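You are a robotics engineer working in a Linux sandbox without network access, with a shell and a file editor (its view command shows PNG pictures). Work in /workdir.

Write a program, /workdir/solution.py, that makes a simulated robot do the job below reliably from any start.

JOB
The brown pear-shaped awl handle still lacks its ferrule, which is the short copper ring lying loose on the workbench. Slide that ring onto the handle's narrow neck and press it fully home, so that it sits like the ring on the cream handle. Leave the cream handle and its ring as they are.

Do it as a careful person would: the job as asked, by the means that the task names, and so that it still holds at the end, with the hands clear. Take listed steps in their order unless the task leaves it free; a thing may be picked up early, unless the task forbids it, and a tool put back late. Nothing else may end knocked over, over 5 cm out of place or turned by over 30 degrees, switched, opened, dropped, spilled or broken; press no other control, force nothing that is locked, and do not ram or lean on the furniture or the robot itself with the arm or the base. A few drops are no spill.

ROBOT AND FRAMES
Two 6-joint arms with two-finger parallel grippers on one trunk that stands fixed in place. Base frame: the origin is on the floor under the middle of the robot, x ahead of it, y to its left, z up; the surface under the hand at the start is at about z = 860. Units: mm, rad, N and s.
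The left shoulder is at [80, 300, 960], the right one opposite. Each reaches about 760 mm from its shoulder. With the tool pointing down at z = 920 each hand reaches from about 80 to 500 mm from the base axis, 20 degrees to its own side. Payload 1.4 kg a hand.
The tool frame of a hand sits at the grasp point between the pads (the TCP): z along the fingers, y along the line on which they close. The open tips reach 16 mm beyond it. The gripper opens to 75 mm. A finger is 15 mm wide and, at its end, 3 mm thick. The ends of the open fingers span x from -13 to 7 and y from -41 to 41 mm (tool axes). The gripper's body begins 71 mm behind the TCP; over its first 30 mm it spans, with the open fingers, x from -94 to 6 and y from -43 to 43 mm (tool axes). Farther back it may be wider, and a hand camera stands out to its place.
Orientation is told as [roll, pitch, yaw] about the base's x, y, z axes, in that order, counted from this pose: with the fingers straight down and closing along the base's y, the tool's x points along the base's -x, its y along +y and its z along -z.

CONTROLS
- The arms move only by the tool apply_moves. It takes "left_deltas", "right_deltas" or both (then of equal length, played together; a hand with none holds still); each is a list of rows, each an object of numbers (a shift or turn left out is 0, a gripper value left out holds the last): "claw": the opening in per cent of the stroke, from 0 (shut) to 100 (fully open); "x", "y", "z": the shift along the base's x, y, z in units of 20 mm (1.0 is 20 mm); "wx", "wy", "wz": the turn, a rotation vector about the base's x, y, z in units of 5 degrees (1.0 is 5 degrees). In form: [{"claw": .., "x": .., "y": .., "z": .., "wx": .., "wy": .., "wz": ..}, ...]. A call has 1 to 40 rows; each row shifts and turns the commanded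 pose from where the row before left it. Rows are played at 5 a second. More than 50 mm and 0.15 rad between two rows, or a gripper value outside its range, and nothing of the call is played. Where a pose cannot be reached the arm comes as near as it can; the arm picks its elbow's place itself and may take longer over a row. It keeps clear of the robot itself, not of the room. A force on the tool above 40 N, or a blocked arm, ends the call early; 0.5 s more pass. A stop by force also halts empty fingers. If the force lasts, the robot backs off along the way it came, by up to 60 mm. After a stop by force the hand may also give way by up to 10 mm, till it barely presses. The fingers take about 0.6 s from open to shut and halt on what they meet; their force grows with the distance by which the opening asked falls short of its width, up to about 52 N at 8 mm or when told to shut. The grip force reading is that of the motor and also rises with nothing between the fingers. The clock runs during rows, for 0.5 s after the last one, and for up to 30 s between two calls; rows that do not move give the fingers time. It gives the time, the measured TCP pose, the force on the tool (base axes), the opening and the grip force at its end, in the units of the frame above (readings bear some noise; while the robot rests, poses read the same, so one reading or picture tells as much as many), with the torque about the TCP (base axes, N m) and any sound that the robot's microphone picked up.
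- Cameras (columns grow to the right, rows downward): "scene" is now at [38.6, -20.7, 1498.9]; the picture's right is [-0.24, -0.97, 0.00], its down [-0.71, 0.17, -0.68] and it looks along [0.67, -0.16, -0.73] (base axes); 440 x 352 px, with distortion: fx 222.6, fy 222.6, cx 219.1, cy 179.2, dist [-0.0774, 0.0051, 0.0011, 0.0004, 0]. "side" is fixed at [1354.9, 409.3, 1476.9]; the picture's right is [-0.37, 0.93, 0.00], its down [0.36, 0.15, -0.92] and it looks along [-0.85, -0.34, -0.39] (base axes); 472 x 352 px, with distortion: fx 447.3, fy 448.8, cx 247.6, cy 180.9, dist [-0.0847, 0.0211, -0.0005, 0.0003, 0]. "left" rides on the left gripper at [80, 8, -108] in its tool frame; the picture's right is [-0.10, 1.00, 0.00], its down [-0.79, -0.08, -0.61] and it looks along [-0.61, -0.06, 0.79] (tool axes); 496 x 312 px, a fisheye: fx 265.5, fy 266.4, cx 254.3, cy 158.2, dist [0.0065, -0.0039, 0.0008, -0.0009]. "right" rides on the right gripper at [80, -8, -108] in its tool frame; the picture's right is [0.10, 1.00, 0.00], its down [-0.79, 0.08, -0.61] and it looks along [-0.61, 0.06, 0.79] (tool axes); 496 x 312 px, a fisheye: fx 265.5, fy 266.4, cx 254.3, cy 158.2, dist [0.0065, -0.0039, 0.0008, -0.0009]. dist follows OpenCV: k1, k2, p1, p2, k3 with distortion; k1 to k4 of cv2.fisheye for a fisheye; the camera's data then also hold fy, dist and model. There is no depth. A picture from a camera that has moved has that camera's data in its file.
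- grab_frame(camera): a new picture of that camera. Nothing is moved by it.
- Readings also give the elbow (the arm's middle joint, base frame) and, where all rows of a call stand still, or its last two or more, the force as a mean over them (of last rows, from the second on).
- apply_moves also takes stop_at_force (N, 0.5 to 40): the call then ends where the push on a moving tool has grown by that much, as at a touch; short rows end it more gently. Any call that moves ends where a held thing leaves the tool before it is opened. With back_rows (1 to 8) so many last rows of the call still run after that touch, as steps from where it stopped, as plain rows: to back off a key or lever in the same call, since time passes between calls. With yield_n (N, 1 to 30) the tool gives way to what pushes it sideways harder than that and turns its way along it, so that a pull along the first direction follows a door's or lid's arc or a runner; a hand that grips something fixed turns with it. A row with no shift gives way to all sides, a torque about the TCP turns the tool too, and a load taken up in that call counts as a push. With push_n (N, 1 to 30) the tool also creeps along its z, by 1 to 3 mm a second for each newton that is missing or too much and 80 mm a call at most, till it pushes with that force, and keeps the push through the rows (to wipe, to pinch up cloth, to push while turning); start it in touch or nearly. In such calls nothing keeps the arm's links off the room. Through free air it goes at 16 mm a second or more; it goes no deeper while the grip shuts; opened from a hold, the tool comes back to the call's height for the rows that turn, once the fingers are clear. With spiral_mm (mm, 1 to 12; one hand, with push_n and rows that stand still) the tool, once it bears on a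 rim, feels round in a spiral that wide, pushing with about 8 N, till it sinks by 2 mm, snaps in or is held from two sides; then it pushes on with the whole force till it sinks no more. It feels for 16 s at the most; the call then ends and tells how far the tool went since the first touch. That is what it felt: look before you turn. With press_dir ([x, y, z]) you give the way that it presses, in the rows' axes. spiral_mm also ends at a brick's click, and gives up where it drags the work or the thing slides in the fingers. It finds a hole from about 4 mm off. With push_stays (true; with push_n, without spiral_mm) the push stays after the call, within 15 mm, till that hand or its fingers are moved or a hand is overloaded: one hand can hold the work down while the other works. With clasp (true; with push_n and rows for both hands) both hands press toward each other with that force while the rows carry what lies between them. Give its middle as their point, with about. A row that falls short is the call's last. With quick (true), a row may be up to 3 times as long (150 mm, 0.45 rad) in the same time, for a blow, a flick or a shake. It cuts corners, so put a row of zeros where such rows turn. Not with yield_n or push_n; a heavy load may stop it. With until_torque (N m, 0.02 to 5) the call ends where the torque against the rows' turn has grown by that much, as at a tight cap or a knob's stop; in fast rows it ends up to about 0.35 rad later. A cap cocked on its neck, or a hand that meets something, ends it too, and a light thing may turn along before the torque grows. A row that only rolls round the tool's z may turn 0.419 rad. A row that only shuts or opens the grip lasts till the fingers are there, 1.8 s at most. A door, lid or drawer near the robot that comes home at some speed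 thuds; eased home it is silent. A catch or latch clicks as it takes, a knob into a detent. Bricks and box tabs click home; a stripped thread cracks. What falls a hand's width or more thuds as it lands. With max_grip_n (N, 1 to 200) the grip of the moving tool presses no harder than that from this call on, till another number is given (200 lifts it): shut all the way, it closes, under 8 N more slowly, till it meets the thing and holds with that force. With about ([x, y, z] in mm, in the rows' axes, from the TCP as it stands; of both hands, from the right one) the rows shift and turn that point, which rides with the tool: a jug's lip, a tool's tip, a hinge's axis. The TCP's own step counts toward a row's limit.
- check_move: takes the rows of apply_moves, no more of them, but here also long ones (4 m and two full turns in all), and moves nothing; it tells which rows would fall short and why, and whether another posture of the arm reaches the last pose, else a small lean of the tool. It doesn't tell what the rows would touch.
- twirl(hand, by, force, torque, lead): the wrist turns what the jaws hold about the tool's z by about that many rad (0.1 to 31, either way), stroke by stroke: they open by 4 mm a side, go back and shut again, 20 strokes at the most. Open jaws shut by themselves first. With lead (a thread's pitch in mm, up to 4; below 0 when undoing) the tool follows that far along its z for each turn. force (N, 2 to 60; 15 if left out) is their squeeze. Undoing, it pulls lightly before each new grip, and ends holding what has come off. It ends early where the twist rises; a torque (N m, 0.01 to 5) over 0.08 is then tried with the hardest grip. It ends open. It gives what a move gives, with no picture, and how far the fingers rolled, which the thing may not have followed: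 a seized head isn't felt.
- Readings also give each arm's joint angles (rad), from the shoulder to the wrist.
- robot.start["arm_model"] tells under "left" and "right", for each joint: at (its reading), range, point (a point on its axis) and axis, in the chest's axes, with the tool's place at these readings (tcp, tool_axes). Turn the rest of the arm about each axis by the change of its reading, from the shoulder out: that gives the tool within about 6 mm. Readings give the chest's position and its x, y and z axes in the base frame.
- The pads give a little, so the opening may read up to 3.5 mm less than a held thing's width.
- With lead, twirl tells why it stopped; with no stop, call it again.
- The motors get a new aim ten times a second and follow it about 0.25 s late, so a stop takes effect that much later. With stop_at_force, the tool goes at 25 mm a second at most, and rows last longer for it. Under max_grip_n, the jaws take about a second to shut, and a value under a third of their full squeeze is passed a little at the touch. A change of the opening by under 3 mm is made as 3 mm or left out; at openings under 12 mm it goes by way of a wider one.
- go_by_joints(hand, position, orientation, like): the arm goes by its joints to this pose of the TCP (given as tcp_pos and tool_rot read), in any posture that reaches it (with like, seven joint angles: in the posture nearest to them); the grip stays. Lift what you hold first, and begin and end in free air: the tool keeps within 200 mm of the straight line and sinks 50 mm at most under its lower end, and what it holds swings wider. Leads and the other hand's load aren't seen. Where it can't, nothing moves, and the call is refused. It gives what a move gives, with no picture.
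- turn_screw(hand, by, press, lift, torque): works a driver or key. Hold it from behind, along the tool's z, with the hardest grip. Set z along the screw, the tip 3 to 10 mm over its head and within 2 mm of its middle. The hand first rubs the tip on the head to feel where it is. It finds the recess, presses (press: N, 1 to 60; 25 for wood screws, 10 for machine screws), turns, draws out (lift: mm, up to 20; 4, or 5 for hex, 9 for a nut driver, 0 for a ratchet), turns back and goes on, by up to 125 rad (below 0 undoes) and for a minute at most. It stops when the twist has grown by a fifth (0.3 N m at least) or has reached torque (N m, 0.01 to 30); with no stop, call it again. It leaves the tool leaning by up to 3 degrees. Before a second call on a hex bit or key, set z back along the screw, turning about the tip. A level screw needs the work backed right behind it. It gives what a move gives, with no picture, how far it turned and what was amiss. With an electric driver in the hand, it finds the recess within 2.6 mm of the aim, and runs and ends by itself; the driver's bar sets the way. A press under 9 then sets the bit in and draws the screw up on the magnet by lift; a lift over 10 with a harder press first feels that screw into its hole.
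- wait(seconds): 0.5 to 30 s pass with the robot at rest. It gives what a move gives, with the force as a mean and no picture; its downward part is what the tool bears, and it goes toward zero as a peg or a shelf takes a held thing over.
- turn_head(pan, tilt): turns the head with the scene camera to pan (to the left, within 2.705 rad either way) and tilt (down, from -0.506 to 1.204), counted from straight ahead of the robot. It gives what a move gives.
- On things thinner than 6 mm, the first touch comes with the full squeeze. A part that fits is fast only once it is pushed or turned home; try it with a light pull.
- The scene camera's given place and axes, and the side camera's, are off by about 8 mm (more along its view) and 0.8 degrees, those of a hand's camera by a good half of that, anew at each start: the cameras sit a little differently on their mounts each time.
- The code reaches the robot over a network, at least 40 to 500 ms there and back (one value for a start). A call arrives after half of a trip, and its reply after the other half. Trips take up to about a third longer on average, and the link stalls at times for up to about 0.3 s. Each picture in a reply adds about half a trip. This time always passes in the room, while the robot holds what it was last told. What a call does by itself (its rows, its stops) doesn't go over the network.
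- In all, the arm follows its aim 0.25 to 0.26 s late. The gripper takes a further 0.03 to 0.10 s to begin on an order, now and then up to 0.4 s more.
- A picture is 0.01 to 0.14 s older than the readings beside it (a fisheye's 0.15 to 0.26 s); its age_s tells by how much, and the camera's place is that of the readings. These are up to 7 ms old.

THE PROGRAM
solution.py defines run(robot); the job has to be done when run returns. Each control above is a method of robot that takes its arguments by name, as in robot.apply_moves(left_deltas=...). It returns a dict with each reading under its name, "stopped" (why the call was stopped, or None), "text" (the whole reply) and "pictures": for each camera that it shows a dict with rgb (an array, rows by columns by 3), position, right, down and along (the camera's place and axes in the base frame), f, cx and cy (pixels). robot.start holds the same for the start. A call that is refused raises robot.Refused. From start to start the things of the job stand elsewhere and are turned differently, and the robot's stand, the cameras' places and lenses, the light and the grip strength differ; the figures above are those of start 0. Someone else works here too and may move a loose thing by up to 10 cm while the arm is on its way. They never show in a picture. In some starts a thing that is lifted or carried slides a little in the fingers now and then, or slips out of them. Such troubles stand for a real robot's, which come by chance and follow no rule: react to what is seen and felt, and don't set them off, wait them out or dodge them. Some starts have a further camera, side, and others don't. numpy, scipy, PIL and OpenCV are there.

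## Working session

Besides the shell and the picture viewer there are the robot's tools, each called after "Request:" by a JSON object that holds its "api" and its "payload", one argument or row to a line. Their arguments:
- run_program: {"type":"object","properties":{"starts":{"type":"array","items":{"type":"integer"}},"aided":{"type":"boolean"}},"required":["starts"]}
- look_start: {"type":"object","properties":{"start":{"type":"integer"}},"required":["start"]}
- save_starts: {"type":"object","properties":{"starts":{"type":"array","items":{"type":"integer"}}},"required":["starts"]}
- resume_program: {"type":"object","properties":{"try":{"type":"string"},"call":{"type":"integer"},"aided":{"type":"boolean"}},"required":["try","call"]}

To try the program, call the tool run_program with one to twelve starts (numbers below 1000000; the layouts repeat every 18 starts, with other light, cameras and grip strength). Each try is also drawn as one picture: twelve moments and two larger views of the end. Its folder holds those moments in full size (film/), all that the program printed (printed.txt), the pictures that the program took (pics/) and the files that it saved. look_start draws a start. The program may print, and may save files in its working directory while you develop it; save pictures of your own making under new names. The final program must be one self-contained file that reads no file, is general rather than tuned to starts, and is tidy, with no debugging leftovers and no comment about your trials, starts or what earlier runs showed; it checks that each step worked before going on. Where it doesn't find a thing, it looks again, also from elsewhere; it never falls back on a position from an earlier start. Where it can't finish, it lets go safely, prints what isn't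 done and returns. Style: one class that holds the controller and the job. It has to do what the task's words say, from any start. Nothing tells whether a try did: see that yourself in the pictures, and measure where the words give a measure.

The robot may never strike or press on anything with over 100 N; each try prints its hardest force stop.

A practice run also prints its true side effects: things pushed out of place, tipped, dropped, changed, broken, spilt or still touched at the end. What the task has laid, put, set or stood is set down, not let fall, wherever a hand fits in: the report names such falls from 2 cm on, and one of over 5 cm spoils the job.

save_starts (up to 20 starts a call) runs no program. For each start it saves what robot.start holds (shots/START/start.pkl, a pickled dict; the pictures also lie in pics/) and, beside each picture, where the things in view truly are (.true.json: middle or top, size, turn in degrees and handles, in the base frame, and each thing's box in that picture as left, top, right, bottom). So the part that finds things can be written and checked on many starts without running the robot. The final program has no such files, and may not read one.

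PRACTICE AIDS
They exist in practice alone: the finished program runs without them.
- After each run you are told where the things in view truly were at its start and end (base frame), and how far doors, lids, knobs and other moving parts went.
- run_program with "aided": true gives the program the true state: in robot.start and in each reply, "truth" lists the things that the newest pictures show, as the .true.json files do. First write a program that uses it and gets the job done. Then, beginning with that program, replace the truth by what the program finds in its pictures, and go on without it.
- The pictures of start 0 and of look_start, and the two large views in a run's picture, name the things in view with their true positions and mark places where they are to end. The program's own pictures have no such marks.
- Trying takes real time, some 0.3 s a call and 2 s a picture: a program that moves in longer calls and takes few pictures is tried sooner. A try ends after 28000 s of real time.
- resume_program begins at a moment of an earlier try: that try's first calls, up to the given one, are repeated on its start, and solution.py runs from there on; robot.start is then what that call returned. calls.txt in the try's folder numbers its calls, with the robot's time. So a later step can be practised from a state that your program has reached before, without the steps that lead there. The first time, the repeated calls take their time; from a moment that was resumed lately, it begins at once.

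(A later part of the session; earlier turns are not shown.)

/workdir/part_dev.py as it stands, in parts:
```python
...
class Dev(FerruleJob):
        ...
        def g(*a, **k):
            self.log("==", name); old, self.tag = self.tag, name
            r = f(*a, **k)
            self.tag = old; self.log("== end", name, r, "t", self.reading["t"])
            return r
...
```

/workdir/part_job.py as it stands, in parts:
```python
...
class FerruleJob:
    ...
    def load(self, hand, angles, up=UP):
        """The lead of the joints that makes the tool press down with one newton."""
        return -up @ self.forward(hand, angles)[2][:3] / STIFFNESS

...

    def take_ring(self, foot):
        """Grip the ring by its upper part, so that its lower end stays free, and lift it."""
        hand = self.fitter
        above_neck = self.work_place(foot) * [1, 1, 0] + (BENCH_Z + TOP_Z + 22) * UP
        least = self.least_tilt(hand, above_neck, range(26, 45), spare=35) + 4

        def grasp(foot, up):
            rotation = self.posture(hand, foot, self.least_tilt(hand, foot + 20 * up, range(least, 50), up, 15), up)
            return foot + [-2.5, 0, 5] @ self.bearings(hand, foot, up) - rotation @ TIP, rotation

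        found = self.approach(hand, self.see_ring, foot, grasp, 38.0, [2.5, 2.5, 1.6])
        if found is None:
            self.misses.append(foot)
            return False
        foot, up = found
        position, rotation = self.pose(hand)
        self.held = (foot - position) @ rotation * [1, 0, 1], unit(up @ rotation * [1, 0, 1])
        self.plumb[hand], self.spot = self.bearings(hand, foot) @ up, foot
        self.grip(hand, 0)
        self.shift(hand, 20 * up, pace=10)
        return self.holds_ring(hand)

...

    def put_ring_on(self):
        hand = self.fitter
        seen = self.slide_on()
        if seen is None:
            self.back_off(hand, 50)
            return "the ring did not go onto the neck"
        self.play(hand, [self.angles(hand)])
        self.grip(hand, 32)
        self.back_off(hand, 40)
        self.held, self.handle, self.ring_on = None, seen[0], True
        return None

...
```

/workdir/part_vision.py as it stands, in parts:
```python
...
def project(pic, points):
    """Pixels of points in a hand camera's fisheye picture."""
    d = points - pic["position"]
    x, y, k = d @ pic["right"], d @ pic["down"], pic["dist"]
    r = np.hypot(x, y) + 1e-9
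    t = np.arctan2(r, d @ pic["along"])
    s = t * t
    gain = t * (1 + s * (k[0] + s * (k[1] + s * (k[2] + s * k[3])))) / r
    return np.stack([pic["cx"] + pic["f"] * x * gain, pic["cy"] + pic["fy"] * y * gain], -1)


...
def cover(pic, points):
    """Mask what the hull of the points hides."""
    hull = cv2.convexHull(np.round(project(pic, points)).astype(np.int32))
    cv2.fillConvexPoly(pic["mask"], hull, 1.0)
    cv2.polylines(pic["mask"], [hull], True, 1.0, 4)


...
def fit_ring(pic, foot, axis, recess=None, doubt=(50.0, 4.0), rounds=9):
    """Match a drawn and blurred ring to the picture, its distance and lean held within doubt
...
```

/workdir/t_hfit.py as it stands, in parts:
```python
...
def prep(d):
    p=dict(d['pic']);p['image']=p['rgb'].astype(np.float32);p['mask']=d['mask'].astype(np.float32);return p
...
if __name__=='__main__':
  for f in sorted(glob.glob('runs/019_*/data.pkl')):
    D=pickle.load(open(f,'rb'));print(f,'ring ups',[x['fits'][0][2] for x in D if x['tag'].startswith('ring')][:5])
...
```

Request:
{"api": "run_program", "payload": {
  "starts": [36,38,40,41,42,44,45,47,48,49,52,53],
  "aided": true
}}

```text
start 36: the program ran to its end; ended at 200 s after 126 calls; force stops 0; side effects: none; picture: runs/027_start36/film.png
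truly, at the start (base frame, mm): walnut awl handle middle [479.0, 62.0, 900.0], turned 128.0 degrees; copper ferrule middle [530.0, -150.0, 867.0], turned -90.0 degrees; sliding caliper middle [714.0, -330.0, 863.0], turned 90.0 degrees; caliper slider middle [706.0, -391.0, 864.0], slid to -0.0 (shut 0.0, open 120.0); speed dial middle [682.0, 444.0, 967.0], turned to 0.0 degrees (shut 0.0, open 270.0); lathe switch middle [687.0, 492.0, 965.0], turned to -16.0 degrees (shut -16.0, open 16.0); pencil middle [750.0, -180.0, 864.0], turned -5.0 degrees; half-inch copper pipe middle [765.0, -345.0, 868.0], turned -89.0 degrees; cherry blank middle [755.0, -105.0, 880.0], turned -3.0 degrees; steel awl shaft middle [819.0, -320.0, 862.0], turned 0.0 degrees; maple blank middle [750.0, -30.0, 880.0], turned 2.0 degrees; spindle gouge middle [861.0, 187.0, 877.0], turned -1.0 degrees
truly, at the end (base frame, mm): walnut awl handle middle [481.0, 59.0, 900.0], turned 127.0 degrees; copper ferrule middle [481.0, 59.0, 933.0], turned -75.0 degrees; speed dial middle [682.0, 444.0, 967.0], turned to 0.0 degrees (shut 0.0, open 270.0); lathe switch middle [687.0, 492.0, 965.0], turned to -16.0 degrees (shut -16.0, open 16.0); sliding caliper middle [714.0, -330.0, 863.0], turned 90.0 degrees; caliper slider middle [706.0, -391.0, 864.0], slid to -0.0 (shut 0.0, open 120.0); pencil middle [750.0, -180.0, 864.0], turned -5.0 degrees; half-inch copper pipe middle [765.0, -345.0, 868.0], turned -89.0 degrees; cherry blank middle [755.0, -105.0, 880.0], turned -3.0 degrees; steel awl shaft middle [819.0, -320.0, 862.0], turned 0.0 degrees; spindle gouge middle [861.0, 187.0, 877.0], turned -1.0 degrees; maple blank middle [750.0, -30.0, 880.0], turned 2.0 degrees; tailstock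 screw handwheel middle [799.0, 560.0, 1129.0], turned to -0.0 degrees (shut 0.0, open 360.0)
truly, parts that move: caliper slider slides from 0 (shut) to 120 (open) mm: -0 at the start, -0 to -0 on the way, -0 at the end; speed dial turns from 0 (shut) to 270 (open) degrees: 0 at the start, 0 to 0 on the way, 0 at the end; lathe switch turns from -16 (shut) to 16 (open) degrees: -16 at the start, -16 to -16 on the way, -16 at the end; tailstock screw handwheel turns from 0 (shut) to 360 (open) degrees: -0 at the start, -0 to -0 on the way, -0 at the end
The ring is pressed home.
10/5:-14

start 38: the program ran to its end; ended at 174 s after 130 calls; force stops 0; side effects: none; picture: runs/027_start38/film.png
truly, at the start (base frame, mm): walnut awl handle middle [551.0, 2.0, 900.0], turned 29.0 degrees; caliper slider middle [541.0, -387.0, 864.0], slid to -0.0 (shut 0.0, open 120.0); sliding caliper middle [590.0, -349.0, 863.0], turned 45.0 degrees; half-inch copper pipe middle [615.0, -396.0, 868.0], turned -134.0 degrees; copper ferrule middle [587.0, -92.0, 867.0], turned -135.0 degrees; steel awl shaft middle [671.0, -417.0, 862.0], turned -45.0 degrees; pencil middle [721.0, -269.0, 864.0], turned -50.0 degrees; steel awl shaft middle [707.0, -452.0, 862.0], turned 140.0 degrees; paint brush middle [619.0, -583.0, 868.0], turned -45.0 degrees; cherry blank middle [778.0, -219.0, 880.0], turned -48.0 degrees
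truly, at the end (base frame, mm): walnut awl handle middle [551.0, -1.0, 900.0], turned 39.0 degrees; sliding caliper middle [590.0, -349.0, 863.0], turned 45.0 degrees; caliper slider middle [541.0, -387.0, 864.0], slid to -0.0 (shut 0.0, open 120.0); half-inch copper pipe middle [615.0, -396.0, 868.0], turned -134.0 degrees; copper ferrule middle [551.0, -1.0, 933.0], turned -125.0 degrees; steel awl shaft middle [671.0, -417.0, 862.0], turned -45.0 degrees; pencil middle [721.0, -269.0, 864.0], turned -50.0 degrees; steel awl shaft middle [707.0, -452.0, 862.0], turned 140.0 degrees; cherry blank middle [778.0, -219.0, 880.0], turned -48.0 degrees; paint brush middle [619.0, -583.0, 868.0], turned -45.0 degrees; maple blank middle [827.0, -163.0, 880.0], turned -43.0 degrees
truly, parts that move: caliper slider slides from 0 (shut) to 120 (open) mm: -0 at the start, -0 to -0 on the way, -0 at the end
The ring is pressed home.
10/5:1 8/6:-15

start 40: the program ran to its end; ended at 199 s after 147 calls; force stops 0; side effects: none; picture: runs/027_start40/film.png
truly, at the start (base frame, mm): walnut awl handle middle [548.0, 126.0, 900.0], turned -52.0 degrees; copper ferrule middle [480.0, -100.0, 867.0], turned -90.0 degrees; sliding caliper middle [664.0, -280.0, 863.0], turned 90.0 degrees; caliper slider middle [656.0, -341.0, 864.0], slid to -0.0 (shut 0.0, open 120.0); speed dial middle [632.0, 494.0, 967.0], turned to 0.0 degrees (shut 0.0, open 270.0); half-inch copper pipe middle [715.0, -295.0, 868.0], turned -89.0 degrees; pencil middle [700.0, -130.0, 864.0], turned -5.0 degrees; lathe switch middle [637.0, 542.0, 965.0], turned to -16.0 degrees (shut -16.0, open 16.0); steel awl shaft middle [769.0, -270.0, 862.0], turned 0.0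 degrees; spindle gouge middle [811.0, 237.0, 877.0], turned -1.0 degrees; cherry blank middle [705.0, -55.0, 880.0], turned -3.0 degrees; maple blank middle [700.0, 20.0, 880.0], turned 2.0 degrees; parting tool middle [811.0, 169.0, 877.0], turned 1.0 degrees; roughing gouge middle [811.0, 305.0, 877.0], turned 2.0 degrees; steel awl shaft middle [820.0, -270.0, 862.0], turned -175.0 degrees
truly, at the end (base frame, mm): walnut awl handle middle [546.0, 126.0, 900.0], turned -44.0 degrees; copper ferrule middle [546.0, 126.0, 933.0], turned -65.0 degrees; speed dial middle [632.0, 494.0, 967.0], turned to 0.0 degrees (shut 0.0, open 270.0); sliding caliper middle [664.0, -280.0, 863.0], turned 90.0 degrees; caliper slider middle [656.0, -341.0, 864.0], slid to -0.0 (shut 0.0, open 120.0); lathe switch middle [637.0, 542.0, 965.0], turned to -16.0 degrees (shut -16.0, open 16.0); half-inch copper pipe middle [715.0, -295.0, 868.0], turned -89.0 degrees; pencil middle [700.0, -130.0, 864.0], turned -5.0 degrees; spindle gouge middle [811.0, 237.0, 877.0], turned -1.0 degrees; steel awl shaft middle [769.0, -270.0, 862.0], turned 0.0 degrees; cherry blank middle [705.0, -55.0, 880.0], turned -3.0 degrees; maple blank middle [700.0, 20.0, 880.0], turned 2.0 degrees; parting tool middle [811.0, 169.0, 877.0], turned 1.0 degrees; roughing gouge middle [811.0, 305.0, 877.0], turned 2.0 degrees; steel awl shaft middle [820.0, -270.0, 862.0], turned -175.0 degrees; tailstock screw handwheel middle [749.0, 610.0, 1129.0], turned to -0.0 degrees (shut 0.0, open 360.0)
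truly, parts that move: caliper slider slides from 0 (shut) to 120 (open) mm: -0 at the start, -0 to -0 on the way, -0 at the end; speed dial turns from 0 (shut) to 270 (open) degrees: 0 at the start, 0 to 0 on the way, 0 at the end; lathe switch turns from -16 (shut) to 16 (open) degrees: -16 at the start, -16 to -16 on the way, -16 at the end; tailstock screw handwheel turns from 0 (shut) to 360 (open) degrees: -0 at the start, -0 to -0 on the way, -0 at the end
The ring is pressed home.
10/5:-3 8/6:-2 12/4:-11

start 41: the program ran to its end; ended at 381 s after 225 calls; force stops 0; side effects: none; picture: runs/027_start41/film.png
truly, at the start (base frame, mm): walnut awl handle middle [635.0, 175.0, 900.0], turned 60.0 degrees; caliper slider middle [505.0, -280.0, 864.0], slid to -0.0 (shut 0.0, open 120.0); sliding caliper middle [554.0, -243.0, 863.0], turned 45.0 degrees; half-inch copper pipe middle [580.0, -290.0, 868.0], turned -134.0 degrees; steel awl shaft middle [636.0, -311.0, 862.0], turned -45.0 degrees; paint brush middle [583.0, -477.0, 868.0], turned -45.0 degrees; steel awl shaft middle [672.0, -346.0, 862.0], turned 140.0 degrees; pencil middle [686.0, -163.0, 864.0], turned -50.0 degrees; copper ferrule middle [552.0, 14.0, 867.0], turned -135.0 degrees; wooden mallet middle [781.0, -407.0, 890.0], turned -135.0 degrees; cherry blank middle [742.0, -113.0, 880.0], turned -48.0 degrees
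truly, at the end (base frame, mm): walnut awl handle middle [639.0, 174.0, 900.0], turned 53.0 degrees; caliper slider middle [505.0, -280.0, 864.0], slid to -0.0 (shut 0.0, open 120.0); sliding caliper middle [554.0, -243.0, 863.0], turned 45.0 degrees; half-inch copper pipe middle [580.0, -290.0, 868.0], turned -134.0 degrees; copper ferrule middle [639.0, 174.0, 933.0], turned -126.0 degrees; steel awl shaft middle [636.0, -311.0, 862.0], turned -45.0 degrees; steel awl shaft middle [672.0, -346.0, 862.0], turned 140.0 degrees; paint brush middle [583.0, -477.0, 868.0], turned -45.0 degrees; pencil middle [686.0, -163.0, 864.0], turned -50.0 degrees; wooden mallet middle [781.0, -407.0, 890.0], turned -135.0 degrees; cherry blank middle [742.0, -113.0, 880.0], turned -48.0 degrees; copper ferrule middle [849.0, -226.0, 933.0], turned -135.0 degrees; maple awl handle middle [849.0, -226.0, 900.0], turned -135.0 degrees; maple blank middle [792.0, -57.0, 880.0], turned -43.0 degrees
truly, parts that move: caliper slider slides from 0 (shut) to 120 (open) mm: -0 at the start, -0 to -0 on the way, -0 at the end
The ring is pressed home.
10/5:1 8/6:1 12/4:1 10/7:1 7/4:1 12/6:1 10/5:1 8/6:1 12/4:1 10/7:1 7/4:-9

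start 42: the program ran to its end; ended at 535 s after 362 calls; force stops 0; side effects: none; picture: runs/027_start42/film.png
truly, at the start (base frame, mm): walnut awl handle middle [527.0, 64.0, 900.0], turned 6.0 degrees; caliper slider middle [505.0, -351.0, 864.0], slid to -0.0 (shut 0.0, open 120.0); sliding caliper middle [554.0, -314.0, 863.0], turned 45.0 degrees; half-inch copper pipe middle [580.0, -361.0, 868.0], turned -134.0 degrees; steel awl shaft middle [636.0, -381.0, 862.0], turned -45.0 degrees; copper ferrule middle [552.0, -57.0, 867.0], turned -135.0 degrees; paint brush middle [583.0, -548.0, 868.0], turned -45.0 degrees; pencil middle [686.0, -233.0, 864.0], turned -50.0 degrees; steel awl shaft middle [672.0, -417.0, 862.0], turned 140.0 degrees
truly, at the end (base frame, mm): walnut awl handle middle [524.0, 60.0, 900.0], turned -19.0 degrees; caliper slider middle [505.0, -351.0, 864.0], slid to -0.0 (shut 0.0, open 120.0); sliding caliper middle [554.0, -314.0, 863.0], turned 45.0 degrees; half-inch copper pipe middle [580.0, -361.0, 868.0], turned -134.0 degrees; copper ferrule middle [524.0, 60.0, 933.0], turned -113.0 degrees; steel awl shaft middle [636.0, -381.0, 862.0], turned -45.0 degrees; pencil middle [686.0, -233.0, 864.0], turned -50.0 degrees; steel awl shaft middle [672.0, -417.0, 862.0], turned 140.0 degrees; cherry blank middle [742.0, -184.0, 880.0], turned -48.0 degrees; paint brush middle [583.0, -548.0, 868.0], turned -45.0 degrees; wooden mallet middle [781.0, -477.0, 890.0], turned -135.0 degrees; copper ferrule middle [849.0, -297.0, 933.0], turned -135.0 degrees; maple blank middle [792.0, -127.0, 880.0], turned -43.0 degrees; maple awl handle middle [849.0, -297.0, 900.0], turned -135.0 degrees
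truly, parts that move: caliper slider slides from 0 (shut) to 120 (open) mm: -0 at the start, -0 to -0 on the way, -0 at the end
The ring is pressed home.
10/5:-15 8/6:3 12/4:3 10/7:3 7/4:2 12/6:2 10/5:3 8/6:2 12/4:-7 10/7:2 7/4:2 12/6:-8 the ring did not go onto the neck 10/5:-16 8/6:-16 12/4:-15 10/7:2 7/4:-15 12/6:-14 10/5:1 8/6:2 12/4:-15 10/7:-12

start 44: the program ran to its end; ended at 170 s after 123 calls; force stops 0; side effects: none; picture: runs/027_start44/film.png
truly, at the start (base frame, mm): walnut awl handle middle [675.0, -12.0, 900.0], turned 101.0 degrees; caliper slider middle [505.0, -351.0, 864.0], slid to -0.0 (shut 0.0, open 120.0); sliding caliper middle [554.0, -314.0, 863.0], turned 45.0 degrees; half-inch copper pipe middle [580.0, -361.0, 868.0], turned -134.0 degrees; steel awl shaft middle [636.0, -381.0, 862.0], turned -45.0 degrees; copper ferrule middle [552.0, -57.0, 867.0], turned -135.0 degrees; pencil middle [686.0, -233.0, 864.0], turned -50.0 degrees; steel awl shaft middle [672.0, -417.0, 862.0], turned 140.0 degrees; paint brush middle [583.0, -548.0, 868.0], turned -45.0 degrees; cherry blank middle [742.0, -184.0, 880.0], turned -48.0 degrees; wooden mallet middle [781.0, -477.0, 890.0], turned -135.0 degrees; maple blank middle [792.0, -127.0, 880.0], turned -43.0 degrees
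truly, at the end (base frame, mm): walnut awl handle middle [675.0, -17.0, 900.0], turned 82.0 degrees; caliper slider middle [505.0, -351.0, 864.0], slid to -0.0 (shut 0.0, open 120.0); sliding caliper middle [554.0, -314.0, 863.0], turned 45.0 degrees; half-inch copper pipe middle [580.0, -361.0, 868.0], turned -134.0 degrees; steel awl shaft middle [636.0, -381.0, 862.0], turned -45.0 degrees; pencil middle [686.0, -233.0, 864.0], turned -50.0 degrees; steel awl shaft middle [672.0, -417.0, 862.0], turned 140.0 degrees; cherry blank middle [742.0, -184.0, 880.0], turned -48.0 degrees; copper ferrule middle [675.0, -17.0, 933.0], turned -121.0 degrees; paint brush middle [583.0, -548.0, 868.0], turned -45.0 degrees; wooden mallet middle [781.0, -477.0, 890.0], turned -135.0 degrees; copper ferrule middle [849.0, -297.0, 933.0], turned -135.0 degrees; maple blank middle [792.0, -127.0, 880.0], turned -43.0 degrees; maple awl handle middle [849.0, -297.0, 900.0], turned -135.0 degrees
truly, parts that move: caliper slider slides from 0 (shut) to 120 (open) mm: -0 at the start, -0 to -0 on the way, -0 at the end
The ring is pressed home.
10/5:-10

start 45: the program ran to its end; ended at 288 s after 213 calls; force stops 0; side effects: none; picture: runs/027_start45/film.png
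truly, at the start (base frame, mm): walnut awl handle middle [693.0, 38.0, 900.0], turned -147.0 degrees; caliper slider middle [541.0, -316.0, 864.0], slid to -0.0 (shut 0.0, open 120.0); sliding caliper middle [590.0, -279.0, 863.0], turned 45.0 degrees; half-inch copper pipe middle [615.0, -325.0, 868.0], turned -134.0 degrees; steel awl shaft middle [671.0, -346.0, 862.0], turned -45.0 degrees; paint brush middle [619.0, -513.0, 868.0], turned -45.0 degrees; steel awl shaft middle [707.0, -382.0, 862.0], turned 140.0 degrees; copper ferrule middle [587.0, -21.0, 867.0], turned -135.0 degrees; pencil middle [721.0, -198.0, 864.0], turned -50.0 degrees; cherry blank middle [778.0, -148.0, 880.0], turned -48.0 degrees; wooden mallet middle [817.0, -442.0, 890.0], turned -135.0 degrees
truly, at the end (base frame, mm): walnut awl handle middle [693.0, 37.0, 900.0], turned -136.0 degrees; caliper slider middle [541.0, -316.0, 864.0], slid to -0.0 (shut 0.0, open 120.0); sliding caliper middle [590.0, -279.0, 863.0], turned 45.0 degrees; half-inch copper pipe middle [615.0, -325.0, 868.0], turned -134.0 degrees; steel awl shaft middle [671.0, -346.0, 862.0], turned -45.0 degrees; pencil middle [721.0, -198.0, 864.0], turned -50.0 degrees; steel awl shaft middle [707.0, -382.0, 862.0], turned 140.0 degrees; copper ferrule middle [693.0, 37.0, 933.0], turned -119.0 degrees; paint brush middle [619.0, -513.0, 868.0], turned -45.0 degrees; cherry blank middle [778.0, -148.0, 880.0], turned -48.0 degrees; wooden mallet middle [817.0, -442.0, 890.0], turned -135.0 degrees
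truly, parts that move: caliper slider slides from 0 (shut) to 120 (open) mm: -0 at the start, -0 to -0 on the way, -0 at the end
The ring is pressed home.
the ring was not picked up the ring was not picked up 10/5:0 8/6:0 12/4:0 10/7:0 7/4:-11

start 47: the program ran to its end; ended at 231 s after 148 calls; force stops 0; side effects: none; picture: runs/027_start47/film.png
truly, at the start (base frame, mm): walnut awl handle middle [559.0, 28.0, 900.0], turned -124.0 degrees; caliper slider middle [505.0, -351.0, 864.0], slid to -0.0 (shut 0.0, open 120.0); sliding caliper middle [554.0, -314.0, 863.0], turned 45.0 degrees; half-inch copper pipe middle [580.0, -361.0, 868.0], turned -134.0 degrees; copper ferrule middle [552.0, -57.0, 867.0], turned -135.0 degrees; pencil middle [686.0, -233.0, 864.0], turned -50.0 degrees; steel awl shaft middle [672.0, -417.0, 862.0], turned 140.0 degrees; paint brush middle [583.0, -548.0, 868.0], turned -45.0 degrees; cherry blank middle [742.0, -184.0, 880.0], turned -48.0 degrees; wooden mallet middle [781.0, -477.0, 890.0], turned -135.0 degrees; maple blank middle [792.0, -127.0, 880.0], turned -43.0 degrees
truly, at the end (base frame, mm): walnut awl handle middle [559.0, 24.0, 900.0], turned -128.0 degrees; caliper slider middle [505.0, -351.0, 864.0], slid to -0.0 (shut 0.0, open 120.0); sliding caliper middle [554.0, -314.0, 863.0], turned 45.0 degrees; half-inch copper pipe middle [580.0, -361.0, 868.0], turned -134.0 degrees; steel awl shaft middle [636.0, -381.0, 862.0], turned -45.0 degrees; copper ferrule middle [559.0, 24.0, 933.0], turned -128.0 degrees; pencil middle [686.0, -233.0, 864.0], turned -50.0 degrees; steel awl shaft middle [672.0, -417.0, 862.0], turned 140.0 degrees; cherry blank middle [742.0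, -184.0, 880.0], turned -48.0 degrees; paint brush middle [583.0, -548.0, 868.0], turned -45.0 degrees; wooden mallet middle [781.0, -477.0, 890.0], turned -135.0 degrees; copper ferrule middle [849.0, -297.0, 933.0], turned -135.0 degrees; maple blank middle [792.0, -127.0, 880.0], turned -43.0 degrees; maple awl handle middle [849.0, -297.0, 900.0], turned -135.0 degrees
truly, parts that move: caliper slider slides from 0 (shut) to 120 (open) mm: -0 at the start, -0 to -0 on the way, -0 at the end
The ring is pressed home.
10/5:-13

start 48: the program ran to its end; ended at 217 s after 136 calls; force stops 0; side effects: none; picture: runs/027_start48/film.png
truly, at the start (base frame, mm): walnut awl handle middle [566.0, 60.0, 900.0], turned 26.0 degrees; copper ferrule middle [480.0, -200.0, 867.0], turned -90.0 degrees; speed dial middle [632.0, 394.0, 967.0], turned to 0.0 degrees (shut 0.0, open 270.0); sliding caliper middle [664.0, -380.0, 863.0], turned 90.0 degrees; lathe switch middle [637.0, 442.0, 965.0], turned to -16.0 degrees (shut -16.0, open 16.0); caliper slider middle [656.0, -441.0, 864.0], slid to -0.0 (shut 0.0, open 120.0); pencil middle [700.0, -230.0, 864.0], turned -5.0 degrees; half-inch copper pipe middle [715.0, -395.0, 868.0], turned -89.0 degrees; cherry blank middle [705.0, -155.0, 880.0], turned -3.0 degrees; maple blank middle [700.0, -80.0, 880.0], turned 2.0 degrees; steel awl shaft middle [769.0, -370.0, 862.0], turned 0.0 degrees; clump of shavings before the tailstock middle [658.0, 578.0, 869.0], turned -90.0 degrees; spindle gouge middle [811.0, 137.0, 877.0], turned -1.0 degrees; steel awl shaft middle [820.0, -370.0, 862.0], turned -175.0 degrees; roughing gouge middle [811.0, 205.0, 877.0], turned 2.0 degrees
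truly, at the end (base frame, mm): walnut awl handle middle [566.0, 59.0, 900.0], turned 27.0 degrees; speed dial middle [632.0, 394.0, 967.0], turned to 0.0 degrees (shut 0.0, open 270.0); lathe switch middle [637.0, 442.0, 965.0], turned to -16.0 degrees (shut -16.0, open 16.0); copper ferrule middle [566.0, 59.0, 933.0], turned -65.0 degrees; sliding caliper middle [664.0, -380.0, 863.0], turned 90.0 degrees; pencil middle [700.0, -230.0, 864.0], turned -5.0 degrees; caliper slider middle [656.0, -441.0, 864.0], slid to -0.0 (shut 0.0, open 120.0); cherry blank middle [705.0, -155.0, 880.0], turned -3.0 degrees; half-inch copper pipe middle [715.0, -395.0, 868.0], turned -89.0 degrees; maple blank middle [700.0, -80.0, 880.0], turned 2.0 degrees; tailstock screw handwheel middle [749.0, 510.0, 1129.0], turned to -0.0 degrees (shut 0.0, open 360.0); steel awl shaft middle [769.0, -370.0, 862.0], turned 0.0 degrees; spindle gouge middle [811.0, 137.0, 877.0], turned -1.0 degrees; clump of shavings before the tailstock middle [658.0, 578.0, 869.0], turned -90.0 degrees; roughing gouge middle [811.0, 205.0, 877.0], turned 2.0 degrees; steel awl shaft middle [820.0, -370.0, 862.0], turned -175.0 degrees
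truly, parts that move: speed dial turns from 0 (shut) to 270 (open) degrees: 0 at the start, 0 to 0 on the way, 0 at the end; lathe switch turns from -16 (shut) to 16 (open) degrees: -16 at the start, -16 to -16 on the way, -16 at the end; caliper slider slides from 0 (shut) to 120 (open) mm: -0 at the start, -0 to -0 on the way, -0 at the end; tailstock screw handwheel turns from 0 (shut) to 360 (open) degrees: -0 at the start, -0 to -0 on the way, -0 at the end; tailstock slides from 0 (shut) to 200 (open) mm: 0 at the start, 0 to 0 on the way, 0 at the end
The ring is pressed home.
10/5:-2 8/6:-9

start 49: the program ran to its end; ended at 1631 s after 1044 calls; force stops 0; side effects: none; picture: runs/027_start49/film.png
truly, at the start (base frame, mm): walnut awl handle middle [675.0, -44.0, 900.0], turned 58.0 degrees; caliper slider middle [505.0, -351.0, 864.0], slid to -0.0 (shut 0.0, open 120.0); sliding caliper middle [554.0, -314.0, 863.0], turned 45.0 degrees; half-inch copper pipe middle [580.0, -361.0, 868.0], turned -134.0 degrees; steel awl shaft middle [636.0, -381.0, 862.0], turned -45.0 degrees; copper ferrule middle [552.0, -57.0, 867.0], turned -135.0 degrees; pencil middle [686.0, -233.0, 864.0], turned -50.0 degrees; steel awl shaft middle [672.0, -417.0, 862.0], turned 140.0 degrees; paint brush middle [583.0, -548.0, 868.0], turned -45.0 degrees; cherry blank middle [742.0, -184.0, 880.0], turned -48.0 degrees; wooden mallet middle [781.0, -477.0, 890.0], turned -135.0 degrees; maple blank middle [792.0, -127.0, 880.0], turned -43.0 degrees
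truly, at the end (base frame, mm): walnut awl handle middle [678.0, -45.0, 900.0], turned 49.0 degrees; caliper slider middle [505.0, -351.0, 864.0], slid to -0.0 (shut 0.0, open 120.0); sliding caliper middle [554.0, -314.0, 863.0], turned 45.0 degrees; half-inch copper pipe middle [580.0, -361.0, 868.0], turned -134.0 degrees; steel awl shaft middle [636.0, -381.0, 862.0], turned -45.0 degrees; pencil middle [686.0, -233.0, 864.0], turned -50.0 degrees; steel awl shaft middle [672.0, -417.0, 862.0], turned 140.0 degrees; copper ferrule middle [678.0, -45.0, 933.0], turned -155.0 degrees; cherry blank middle [742.0, -184.0, 880.0], turned -48.0 degrees; paint brush middle [583.0, -548.0, 868.0], turned -45.0 degrees; wooden mallet middle [781.0, -477.0, 890.0], turned -135.0 degrees; maple blank middle [792.0, -127.0, 880.0], turned -43.0 degrees; copper ferrule middle [849.0, -297.0, 933.0], turned -135.0 degrees; maple awl handle middle [849.0, -297.0, 900.0], turned -135.0 degrees
truly, parts that move: caliper slider slides from 0 (shut) to 120 (open) mm: -0 at the start, -0 to -0 on the way, -0 at the end
The ring is pressed home.
10/5:-2 8/6:-2 12/4:-2 10/7:-3 7/4:-3 12/6:-2 10/5:-2 8/6:-3 12/4:-2 10/7:-3 7/4:-2 12/6:-3 the ring did not go onto the neck 10/5:-3 8/6:-2 12/4:-3 10/7:-3 7/4:-3 12/6:-3 10/5:-3 8/6:-3 12/4:-3 10/7:-3 7/4:-3 12/6:-2 the ring did not go onto the neck 10/5:-3 8/6:-2 12/4:-3 10/7:-3 7/4:-2 12/6:-3 10/5:-3 8/6:-3 12/4:-3 10/7:-2 7/4:-3 12/6:-3 the ring did not go onto the neck 10/5:-3 8/6:-2 12/4:-3 10/7:-3 7/4:-2 12/6:-3 10/5:-3 8/6:-2 12/4:-2 10/7:-3 7/4:-3 12/6:-2 the ring did not go onto the neck 10/5:-3 8/6:-2 12/4:-3 10/7:-3 7/4:-3 12/6:-3 10/5:-2 8/6:-3 12/4:-3 10/7:-3 7/4:-2 12/6:-2 the ring did not go onto the neck 10/5:-3 8/6:-2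 12/4:-3 10/7:-3 7/4:-2 12/6:-3 10/5:-3 8/6:-2 12/4:-2 10/7:-11

start 52: the program ran to its end; ended at 178 s after 130 calls; force stops 0; side effects: none; picture: runs/027_start52/film.png
truly, at the start (base frame, mm): walnut awl handle middle [679.0, 173.0, 900.0], turned 53.0 degrees; caliper slider middle [541.0, -316.0, 864.0], slid to -0.0 (shut 0.0, open 120.0); sliding caliper middle [590.0, -279.0, 863.0], turned 45.0 degrees; half-inch copper pipe middle [615.0, -325.0, 868.0], turned -134.0 degrees; steel awl shaft middle [671.0, -346.0, 862.0], turned -45.0 degrees; paint brush middle [619.0, -513.0, 868.0], turned -45.0 degrees; steel awl shaft middle [707.0, -382.0, 862.0], turned 140.0 degrees; pencil middle [721.0, -198.0, 864.0], turned -50.0 degrees; copper ferrule middle [587.0, -21.0, 867.0], turned -135.0 degrees; cherry blank middle [778.0, -148.0, 880.0], turned -48.0 degrees; wooden mallet middle [817.0, -442.0, 890.0], turned -135.0 degrees
truly, at the end (base frame, mm): walnut awl handle middle [683.0, 172.0, 900.0], turned 55.0 degrees; caliper slider middle [541.0, -316.0, 864.0], slid to -0.0 (shut 0.0, open 120.0); sliding caliper middle [590.0, -279.0, 863.0], turned 45.0 degrees; half-inch copper pipe middle [615.0, -325.0, 868.0], turned -134.0 degrees; copper ferrule middle [683.0, 172.0, 933.0], turned -110.0 degrees; steel awl shaft middle [671.0, -346.0, 862.0], turned -45.0 degrees; steel awl shaft middle [707.0, -382.0, 862.0], turned 140.0 degrees; pencil middle [721.0, -198.0, 864.0], turned -50.0 degrees; paint brush middle [619.0, -513.0, 868.0], turned -45.0 degrees; cherry blank middle [778.0, -148.0, 880.0], turned -48.0 degrees; wooden mallet middle [817.0, -442.0, 890.0], turned -135.0 degrees; copper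 ferrule middle [884.0, -262.0, 933.0], turned -135.0 degrees
truly, parts that move: caliper slider slides from 0 (shut) to 120 (open) mm: -0 at the start, -0 to -0 on the way, -0 at the end
The ring is pressed home.
10/5:0 8/6:-10

start 53: the program ran to its end; ended at 216 s after 135 calls; force stops 0; side effects: none; picture: runs/027_start53/film.png
truly, at the start (base frame, mm): walnut awl handle middle [678.0, 141.0, 900.0], turned 32.0 degrees; caliper slider middle [505.0, -280.0, 864.0], slid to -0.0 (shut 0.0, open 120.0); sliding caliper middle [554.0, -243.0, 863.0], turned 45.0 degrees; half-inch copper pipe middle [580.0, -290.0, 868.0], turned -134.0 degrees; steel awl shaft middle [636.0, -311.0, 862.0], turned -45.0 degrees; paint brush middle [583.0, -477.0, 868.0], turned -45.0 degrees; steel awl shaft middle [672.0, -346.0, 862.0], turned 140.0 degrees; pencil middle [686.0, -163.0, 864.0], turned -50.0 degrees; copper ferrule middle [552.0, 14.0, 867.0], turned -135.0 degrees; wooden mallet middle [781.0, -407.0, 890.0], turned -135.0 degrees; cherry blank middle [742.0, -113.0, 880.0], turned -48.0 degrees
truly, at the end (base frame, mm): walnut awl handle middle [687.0, 138.0, 900.0], turned 32.0 degrees; caliper slider middle [505.0, -280.0, 864.0], slid to -0.0 (shut 0.0, open 120.0); sliding caliper middle [554.0, -243.0, 863.0], turned 45.0 degrees; half-inch copper pipe middle [580.0, -290.0, 868.0], turned -134.0 degrees; steel awl shaft middle [636.0, -311.0, 862.0], turned -45.0 degrees; copper ferrule middle [687.0, 138.0, 933.0], turned -114.0 degrees; steel awl shaft middle [672.0, -346.0, 862.0], turned 140.0 degrees; paint brush middle [583.0, -477.0, 868.0], turned -45.0 degrees; pencil middle [686.0, -163.0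, 864.0], turned -50.0 degrees; wooden mallet middle [781.0, -407.0, 890.0], turned -135.0 degrees; cherry blank middle [742.0, -113.0, 880.0], turned -48.0 degrees; copper ferrule middle [849.0, -226.0, 933.0], turned -135.0 degrees; maple awl handle middle [849.0, -226.0, 900.0], turned -135.0 degrees; maple blank middle [792.0, -57.0, 880.0], turned -43.0 degrees
truly, parts that move: caliper slider slides from 0 (shut) to 120 (open) mm: -0 at the start, -0 to -0 on the way, -0 at the end
The ring is pressed home.
10/5:-10
```

```bash
cd /workdir; for s in 49 41 42; do echo "--- $s"; grep -E "^[0-9]+ (righting|at |dragged|pushed|righted|deeper)" runs/027_start$s/log.txt | sed -E 's/(dragged|pushed)(.*) true.*/\1\2/' | cut -c1-120 | head -14; grep -E "^[0-9]+ (held|handle )" runs/027_start$s/log.txt | sed -n '14,19p' | cut -c1-110; done; grep -E "^[0-9]+ (ring|miss|trouble)" runs/027_start45/log.txt | cut -c1-110 | head -32
```

```text
--- 49
71 righting [-1.3 -0.9 -0.7]
73 at [-2.2 -0.2  4.2] true [-11.4   0.3   6. ] [490. -15. 900.] 0 12
75 dragged [ 5.2 -0.1 -1.9] 
77 pushed [ 6.1 -0.3 -3.4] 
79 righted [ 4.1  0.2 -2.9] 10 5 true [-3.4  1.2  1. ] [489. -14. 900.] 2 1
84 at [-3.6  0.8  4.6] true [-12.    1.1   7. ] [490. -15. 900.] 0 11
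86 dragged [ 6.7  0.9 -1.4] 
88 pushed [ 6.9 -0.  -2. ] 
90 righted [ 4.3  0.2 -2.7] 8 6 true [-1.4  0.2  0. ] [487. -13. 901.] 4 1
95 at [-2.3  0.1  4.2] true [-12.    1.1   6. ] [490. -15. 900.] 0 14
97 dragged [ 5.1  0.  -1.6] 
99 pushed [ 3.4 -0.5 -4.1] 
101 righted [ 2.3  0.3 -2.7] 12 4 true [-4.2  0.6  1. ] [489. -14. 900.] 1 2
106 at [-2.5 -0.7  5.3] true [-11.4   0.3   7. ] [490. -15. 900.] 0 13
73 held [ 7.  -0.2 22.1] 39.82 0.97
73 handle [490.8 -18.8 868.5] [-0.6  1.1] 0.31 true [490. -15. 900.] 0
79 held [ 6.4 -0.5 22. ] 38.15 0.96
79 handle [488.8 -20.1 867.1] [-1.2  2.2] 0.31 true [489. -14. 900.] 2
82 held [ 7.5  0.6 22.5] 39.91 0.96
82 handle [490.  -19.7 869. ] [-0.7  1.1] 0.31 true [490. -15. 900.] 0
--- 41
71 righting [-0.1  0.4 -2.9]
73 at [-3.   0.1  6. ] true [0. 0. 3.] [481. -20. 900.] 0 10
75 dragged [ 8.6 -0.4  4.4] 
76 pushed [ 9.8 -0.6  3.7] 
78 righted [ 8.5 -1.3  2. ] 10 5 true [10.3 -0.8  0. ] [479. -21. 901.] 3 3
83 at [-2.1 -1.   6.1] true [ 0.3 -1.4  4. ] [481. -20. 900.] 0 8
85 dragged [10.  -1.7  4.8] 
86 pushed [ 9.3 -2.1  3.8] 
88 righted [ 2.3 -1.8  1.6] 8 6 true [ 5.3 -1.1  0. ] [481. -19. 900.] 1 3
93 at [-3.8  0.7  3.2] true [-0.8  0.6  1. ] [481. -19. 900.] 0 12
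95 dragged [ 6.  -0.   1.2] 
96 pushed [ 6.9 -0.5  0.3] 
98 righted [-0.6  1.4  1.3] 12 4 true [ 3.1 -0.8  0. ] [484. -18. 901.] 5 3
103 at [-2.2 -0.   7.5] true [0. 0. 5.] [481. -19. 900.] 0 10
73 held [ 5.1 -1.2 23.2] 33.32 0.97
73 handle [488.8 -11.2 872.9] [-2.3  1.3] 0.27 true [481. -20. 900.] 0
78 held [ 4.6 -1.1 22.9] 33.43 0.97
78 handle [487.   -9.8 869.5] [-3.9  0.4] 0.25 true [479. -21. 901.] 3
81 held [ 4.7 -0.9 22.9] 33.63 0.98
81 handle [488.1 -10.4 874. ] [-2.3  1.2] 0.26 true [481. -20. 900.] 0
--- 42
70 righting [ 0.9  0.1 -2.7]
72 at [-4.1 -1.4  3.1] true [-2.7 -0.9  1. ] [518. -75. 900.] 0 10
74 dragged [ 6.6 -0.7  3.8] 
75 pushed [ 3.2 -0.2 -0.4] 
77 righted [ -6.9  -1.4 -15.4] 10 5 true [  0.9  -0.4 -12. ] [518. -74. 900.] 2 5
82 at [-3.3  1.3  6.3] true [-1.4  1.8  4. ] [517. -75. 900.] 0 8
84 dragged [10.1  1.3  5.7] 
85 pushed [9.2 2.  5. ] 
87 righted [-1.4  0.8  3.2] 8 6 true [ 4.   1.4 -1. ] [519. -74. 901.] 3 3
92 at [-3.4  1.6  4.6] true [-1.4  1.8  2. ] [517. -75. 900.] 0 12
94 dragged [6.6 1.7 4.8] 
95 pushed [6.7 1.7 4.5] 
97 righted [-3.2  1.3  3.6] 12 4 true [2.2 2.2 0. ] [520. -73. 901.] 3 3
102 at [-3.   1.1  6.4] true [-0.9  0.4  4. ] [518. -74. 900.] 0 10
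72 held [ 5. -0. 21.] 29.75 0.98
72 handle [521.5 -68.1 861.5] [-0.2 -1.1] 0.26 true [518. -75. 900.] 0
77 held [ 9.8 -6.5 24.6] 29.74 0.89
77 handle [518.2 -68.9 860.3] [3.3 0.5] 0.25 true [518. -74. 900.] 2
80 held [ 4.9 -0.1 21.4] 30.06 0.98
80 handle [521.  -67.8 862.2] [-0.4 -0.9] 0.25 true [517. -75. 900.] 0
25 ring? [519.6 -77.4 899.3] 0.65 0.92 0.5 off [-67.4 -56.4  39.3]
25 ring? [ 550.6 -310.8  848.3] 0.18 0.9 0.18 off [ -36.4 -289.8  -11.7]
25 ring? [457.1 -27.5 893.7] 0.16 0.78 -0.05 off [-129.9   -6.5   33.7]
25 ring? [482.7  -5.3 886.2] 0.15 0.75 -0.01 off [-104.3   15.7   26.2]
27 ring [496.3 -87.2 918.5] [3.7 4.7] 0.89 0.89 true [587. -21. 867.] 0
27 miss [ 49.7   7.9 -88. ]
29 ring [ 469.5 -100.5  939.9] [ 4.6 17.5] 0.88 0.7 true [587. -21. 867.] 0
29 miss [-12.4   1.  -16.2]
31 ring [ 450.9 -100.3  961.1] [ 8.9 12.2] 0.83 0.73 true [587. -21. 867.] 0
31 miss [  4.2   3.2 -21.9]
33 ring [ 433.9 -108.8  966.1] [ 9.5 10.9] 0.84 0.54 true [587. -21. 867.] 0
33 miss [-18.6  -1.7   2.8]
35 ring [ 425.7 -110.   986.4] [10.3 13. ] 0.83 0.45 true [587. -21. 867.] 0
35 miss [ 12.6  -0.  -23.2]
37 ring [ 420.2 -117.2  988.7] [12.1 10.9] 0.79 0.45 true [587. -21. 867.] 0
37 ring [ 415.5 -122.3  995.2] [ 9.2 10.3] 0.8 0.3 true [587. -21. 867.] 0
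38 trouble the ring was not picked up
44 ring? [518.1 -78.9 901.4] 0.63 0.92 0.23 off [-68.9 -57.9  41.4]
44 ring? [ 533.  -306.2  867.3] 0.21 0.85 0.15 off [ -54.  -285.2    7.3]
44 ring? [454.5 -32.2 898.8] 0.16 0.79 -0.09 off [-132.5  -11.2   38.8]
44 ring? [487.8   6.2 870.6] 0.14 0.81 0.05 off [-99.2  27.2  10.6]
46 ring [500.3 -84.7 913.7] [4.5 4.7] 0.89 0.84 true [587. -21. 867.] 0
46 miss [ 59.9   6.9 -92.3]
48 ring [476.8 -96.7 933.6] [ 4.7 16.4] 0.88 0.69 true [587. -21. 867.] 0
48 miss [ -3.8   1.5 -16.9]
50 ring [475.8 -92.5 940.1] [ 4.6 17.3] 0.87 0.8 true [587. -21. 867.] 0
50 miss [ 22.9   5.  -34.3]
52 ring [458.8 -93.8 950.3] [ 8.1 14.4] 0.85 0.76 true [587. -21. 867.] 0
52 miss [-12.    2.4  -6.6]
54 ring [460.2 -90.3 955.8] [ 9.7 12.1] 0.86 0.85 true [587. -21. 867.] 0
54 miss [ 25.5  -0.7 -31.8]
56 ring [457.1 -93.6 956.9] [10.8 10.7] 0.84 0.57 true [587. -21. 867.] 0
```

```bash
cd /workdir && cat > t_depth.py <<'E'
from t_hfit import *
import re
for f in sorted(glob.glob(sys.argv[1])):
    D=pickle.load(open(f,'rb'))
    L=open(f.replace('data.pkl','log.txt')).read()
    at=[l for l in L.split('\n') if re.match(r'\d+ at ',l)][:6]
    v=np.array([[float(x) for g in re.findall(r'\[([^\]]*)\]',l)[:2] for x in g.split()] for l in at])
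    bias=(v[:,3:]-v[:,:3]).mean(0)
    R=[d for d in D if d['tag'].startswith('take_ring')][-1]
    pos,rot=R['pose'];first=(R['fits'][-1][1]-pos)@rot
    o=[]
    for d in [d for d in D if d['tag'].startswith('put_ring_on')][:4]:
        p=prep(d);pos,rot=d['pose'];h=d['held']
        p['mask']=p['mask']*0
        import part_job_fing as F
        F.fingers(p,pos,rot,d['width'])
        foot,ax=pos+rot@h[0],rot@h[1]
        a,b,q,_=fit_ring(p,foot,ax,doubt=(50,2))
        o.append(np.linalg.norm(a+7*b-p['position'])-np.linalg.norm(foot+7*ax-p['position']))
    print(f[5:-9],'bias',bias,'first',first,'held',h[0],'tilt %.0f'%np.degrees(np.arctan2(-h[1][0],-h[1][2])),'free-depth',np.round(o,1))
E
cat > part_job_fing.py <<'E'
from part_vision import *
FINGER = [(16, -5, 1.5), (4, -13.5, 4.1), (-11, -24, 6.7), (-26, -34, 12.8), (-41, -45, 19.2), (-62, -60, 29)]
def fingers(pic,position,rotation,opening):
    pic["mask"] = np.ones(pic["image"].shape[:2], np.float32)
    pic["mask"][4:int(project(pic, position + rotation @ [-47, 0, -44])[1]), 4:-4] = 0
    for side in (1, -1):
        for sections in zip(FINGER, FINGER[1:]):
            corners = [[x, side * (opening / 2 + y), z] for z, back, thickness in sections for x, y in ((back, 0), (6.8, 0), (6.8, thickness))]
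            cover(pic, position + corners @ rotation.T)
E
python3 t_depth.py 'runs/02[67]_*/data.pkl'; grep -E "^[0-9]+ (ring |miss)" runs/027_start49/log.txt | cut -c1-100 | head -12;  grep -E "^[0-9]+ (held|handle )" runs/027_start49/log.txt | sed -n '5,14p' | cut -c1-110
```

```text
026_start19 bias [-0.5  0.5 -1. ] first [ 6.6  0.9 19.8] held [ 7.2 -0.1 20.2] tilt 30 free-depth [-0.5  0.2  0.1  1.5]
026_start21 bias [-4.5  0.   0.2] first [ 5.1 -0.7 21.5] held [ 6.5 -0.1 22.4] tilt 43 free-depth [-0.6 -3.3 -6.8 -7.4]
027_start36 bias [-3.1 -0.1  1.7] first [ 5.  -0.1 22.1] held [ 5.1 -0.3 21.9] tilt 33 free-depth [10.1 10.3  5.   0.7]
027_start38 bias [-0.8 -0.2 -1.7] first [ 3.3 -0.9 21.6] held [ 3.2  0.2 21.5] tilt 30 free-depth [-1.2 -1.4 -0.9 -1.2]
027_start40 bias [-5.8 -0.8  2.4] first [ 3.4  0.1 21.4] held [ 4.1 -0.2 21.8] tilt 31 free-depth [ 0.3  0.1 -1.1 -2.1]
027_start41 bias [ 2.8 -0.1 -2.6] first [ 5.1 -0.9 23.1] held [ 5.1 -0.7 23.2] tilt 33 free-depth [1.  1.5 0.6 1.9]
027_start42 bias [ 1.8 -0.1 -2.6] first [ 5.3  0.9 21.1] held [ 5.2 -0.  21. ] tilt 30 free-depth [-0.9  0.9  1.9  2.8]
027_start44 bias [-1.1 -0.8 -0.6] first [ 6.2  1.1 19.4] held [ 5.8  0.3 19.1] tilt 30 free-depth [0.1 0.2 0.5 0. ]
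027_start45 bias [-2.3 -0.1 -1.4] first [ 4.4  0.7 19.8] held [ 3.6 -0.1 19.1] tilt 38 free-depth [-0.1 -2.1 -2.4 -2.1]
027_start47 bias [-0.8  0.  -1.8] first [ 6.9 -0.6 20.2] held [ 7.3  0.1 20.4] tilt 30 free-depth [-0.2  0.3  0.8 -1.1]
027_start48 bias [-5.1  0.4  1.8] first [ 6.1  1.2 20.7] held [ 6.4  0.  20.7] tilt 32 free-depth [ 1.5  0.7 -3.3  0.2]
027_start49 bias [-8.9  0.7  2.1] first [ 6.7 -0.8 22.4] held [ 7.  -0.1 22.2] tilt 39 free-depth [ 2.2  0.8 -0.8 -4.9]
027_start52 bias [ 0.5  0.2 -1.5] first [ 5.  -1.  21.1] held [ 5.  -0.2 21. ] tilt 35 free-depth [-0.2 -0.5 -0.4 -0. ]
027_start53 bias [-1.5  0.  -1.7] first [ 5.7  1.8 20. ] held [ 6.3  0.1 20.5] tilt 32 free-depth [ 0.6 -0.2  0.2  0.6]
31 ring [554.2 -65.9 866.6] [-1.4  1.8] 0.96 1.14 true [552. -57. 867.] 0
31 miss [  71.3    1.1 -105.5]
33 ring [554.7 -62.4 866.1] [-0.6  0.6] 0.97 1.11 true [552. -57. 867.] 0
33 miss [ 25.2   0.8 -37.3]
35 ring [554.6 -64.2 864.8] [-0.1  0.2] 0.97 1.13 true [552. -57. 867.] 0
35 miss [ 11.6  -0.7 -16.1]
37 ring [554.8 -65.5 865.2] [-0.5  1.4] 0.96 0.94 true [552. -57. 867.] 0
37 miss [ 0.3 -0.8 -1.5]
44 miss [100.9  -4.7 -47.1]
46 miss [ 35.5  -1.6 -19.3]
48 miss [11.4 -0.4 -7.4]
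50 miss [-1.   0.4 -0.6]
60 handle [491.5 -10.8 866.2] [0.8 0.7] 0.3 true [490. -15. 900.] 0
65 held [ 6.7  0.1 22.1] 38.41 0.97
65 handle [489.1 -19.9 870.2] [-0.5  1. ] 0.3 true [490. -15. 900.] 0
67 held [ 7.   0.1 22.2] 39.5 0.97
67 handle [488.9 -20.4 868.8] [-0.7  1.3] 0.3 true [490. -15. 900.] 0
69 held [ 7.  -0.2 22.1] 39.84 0.98
69 handle [489.7 -20.5 867.8] [-0.8  1.1] 0.31 true [490. -15. 900.] 0
71 held [ 7.2 -0.3 22.3] 39.98 0.96
71 handle [491.2 -20.5 868.5] [-0.7  1.1] 0.3 true [490. -15. 900.] 0
73 held [ 7.  -0.2 22.1] 39.82 0.97
```

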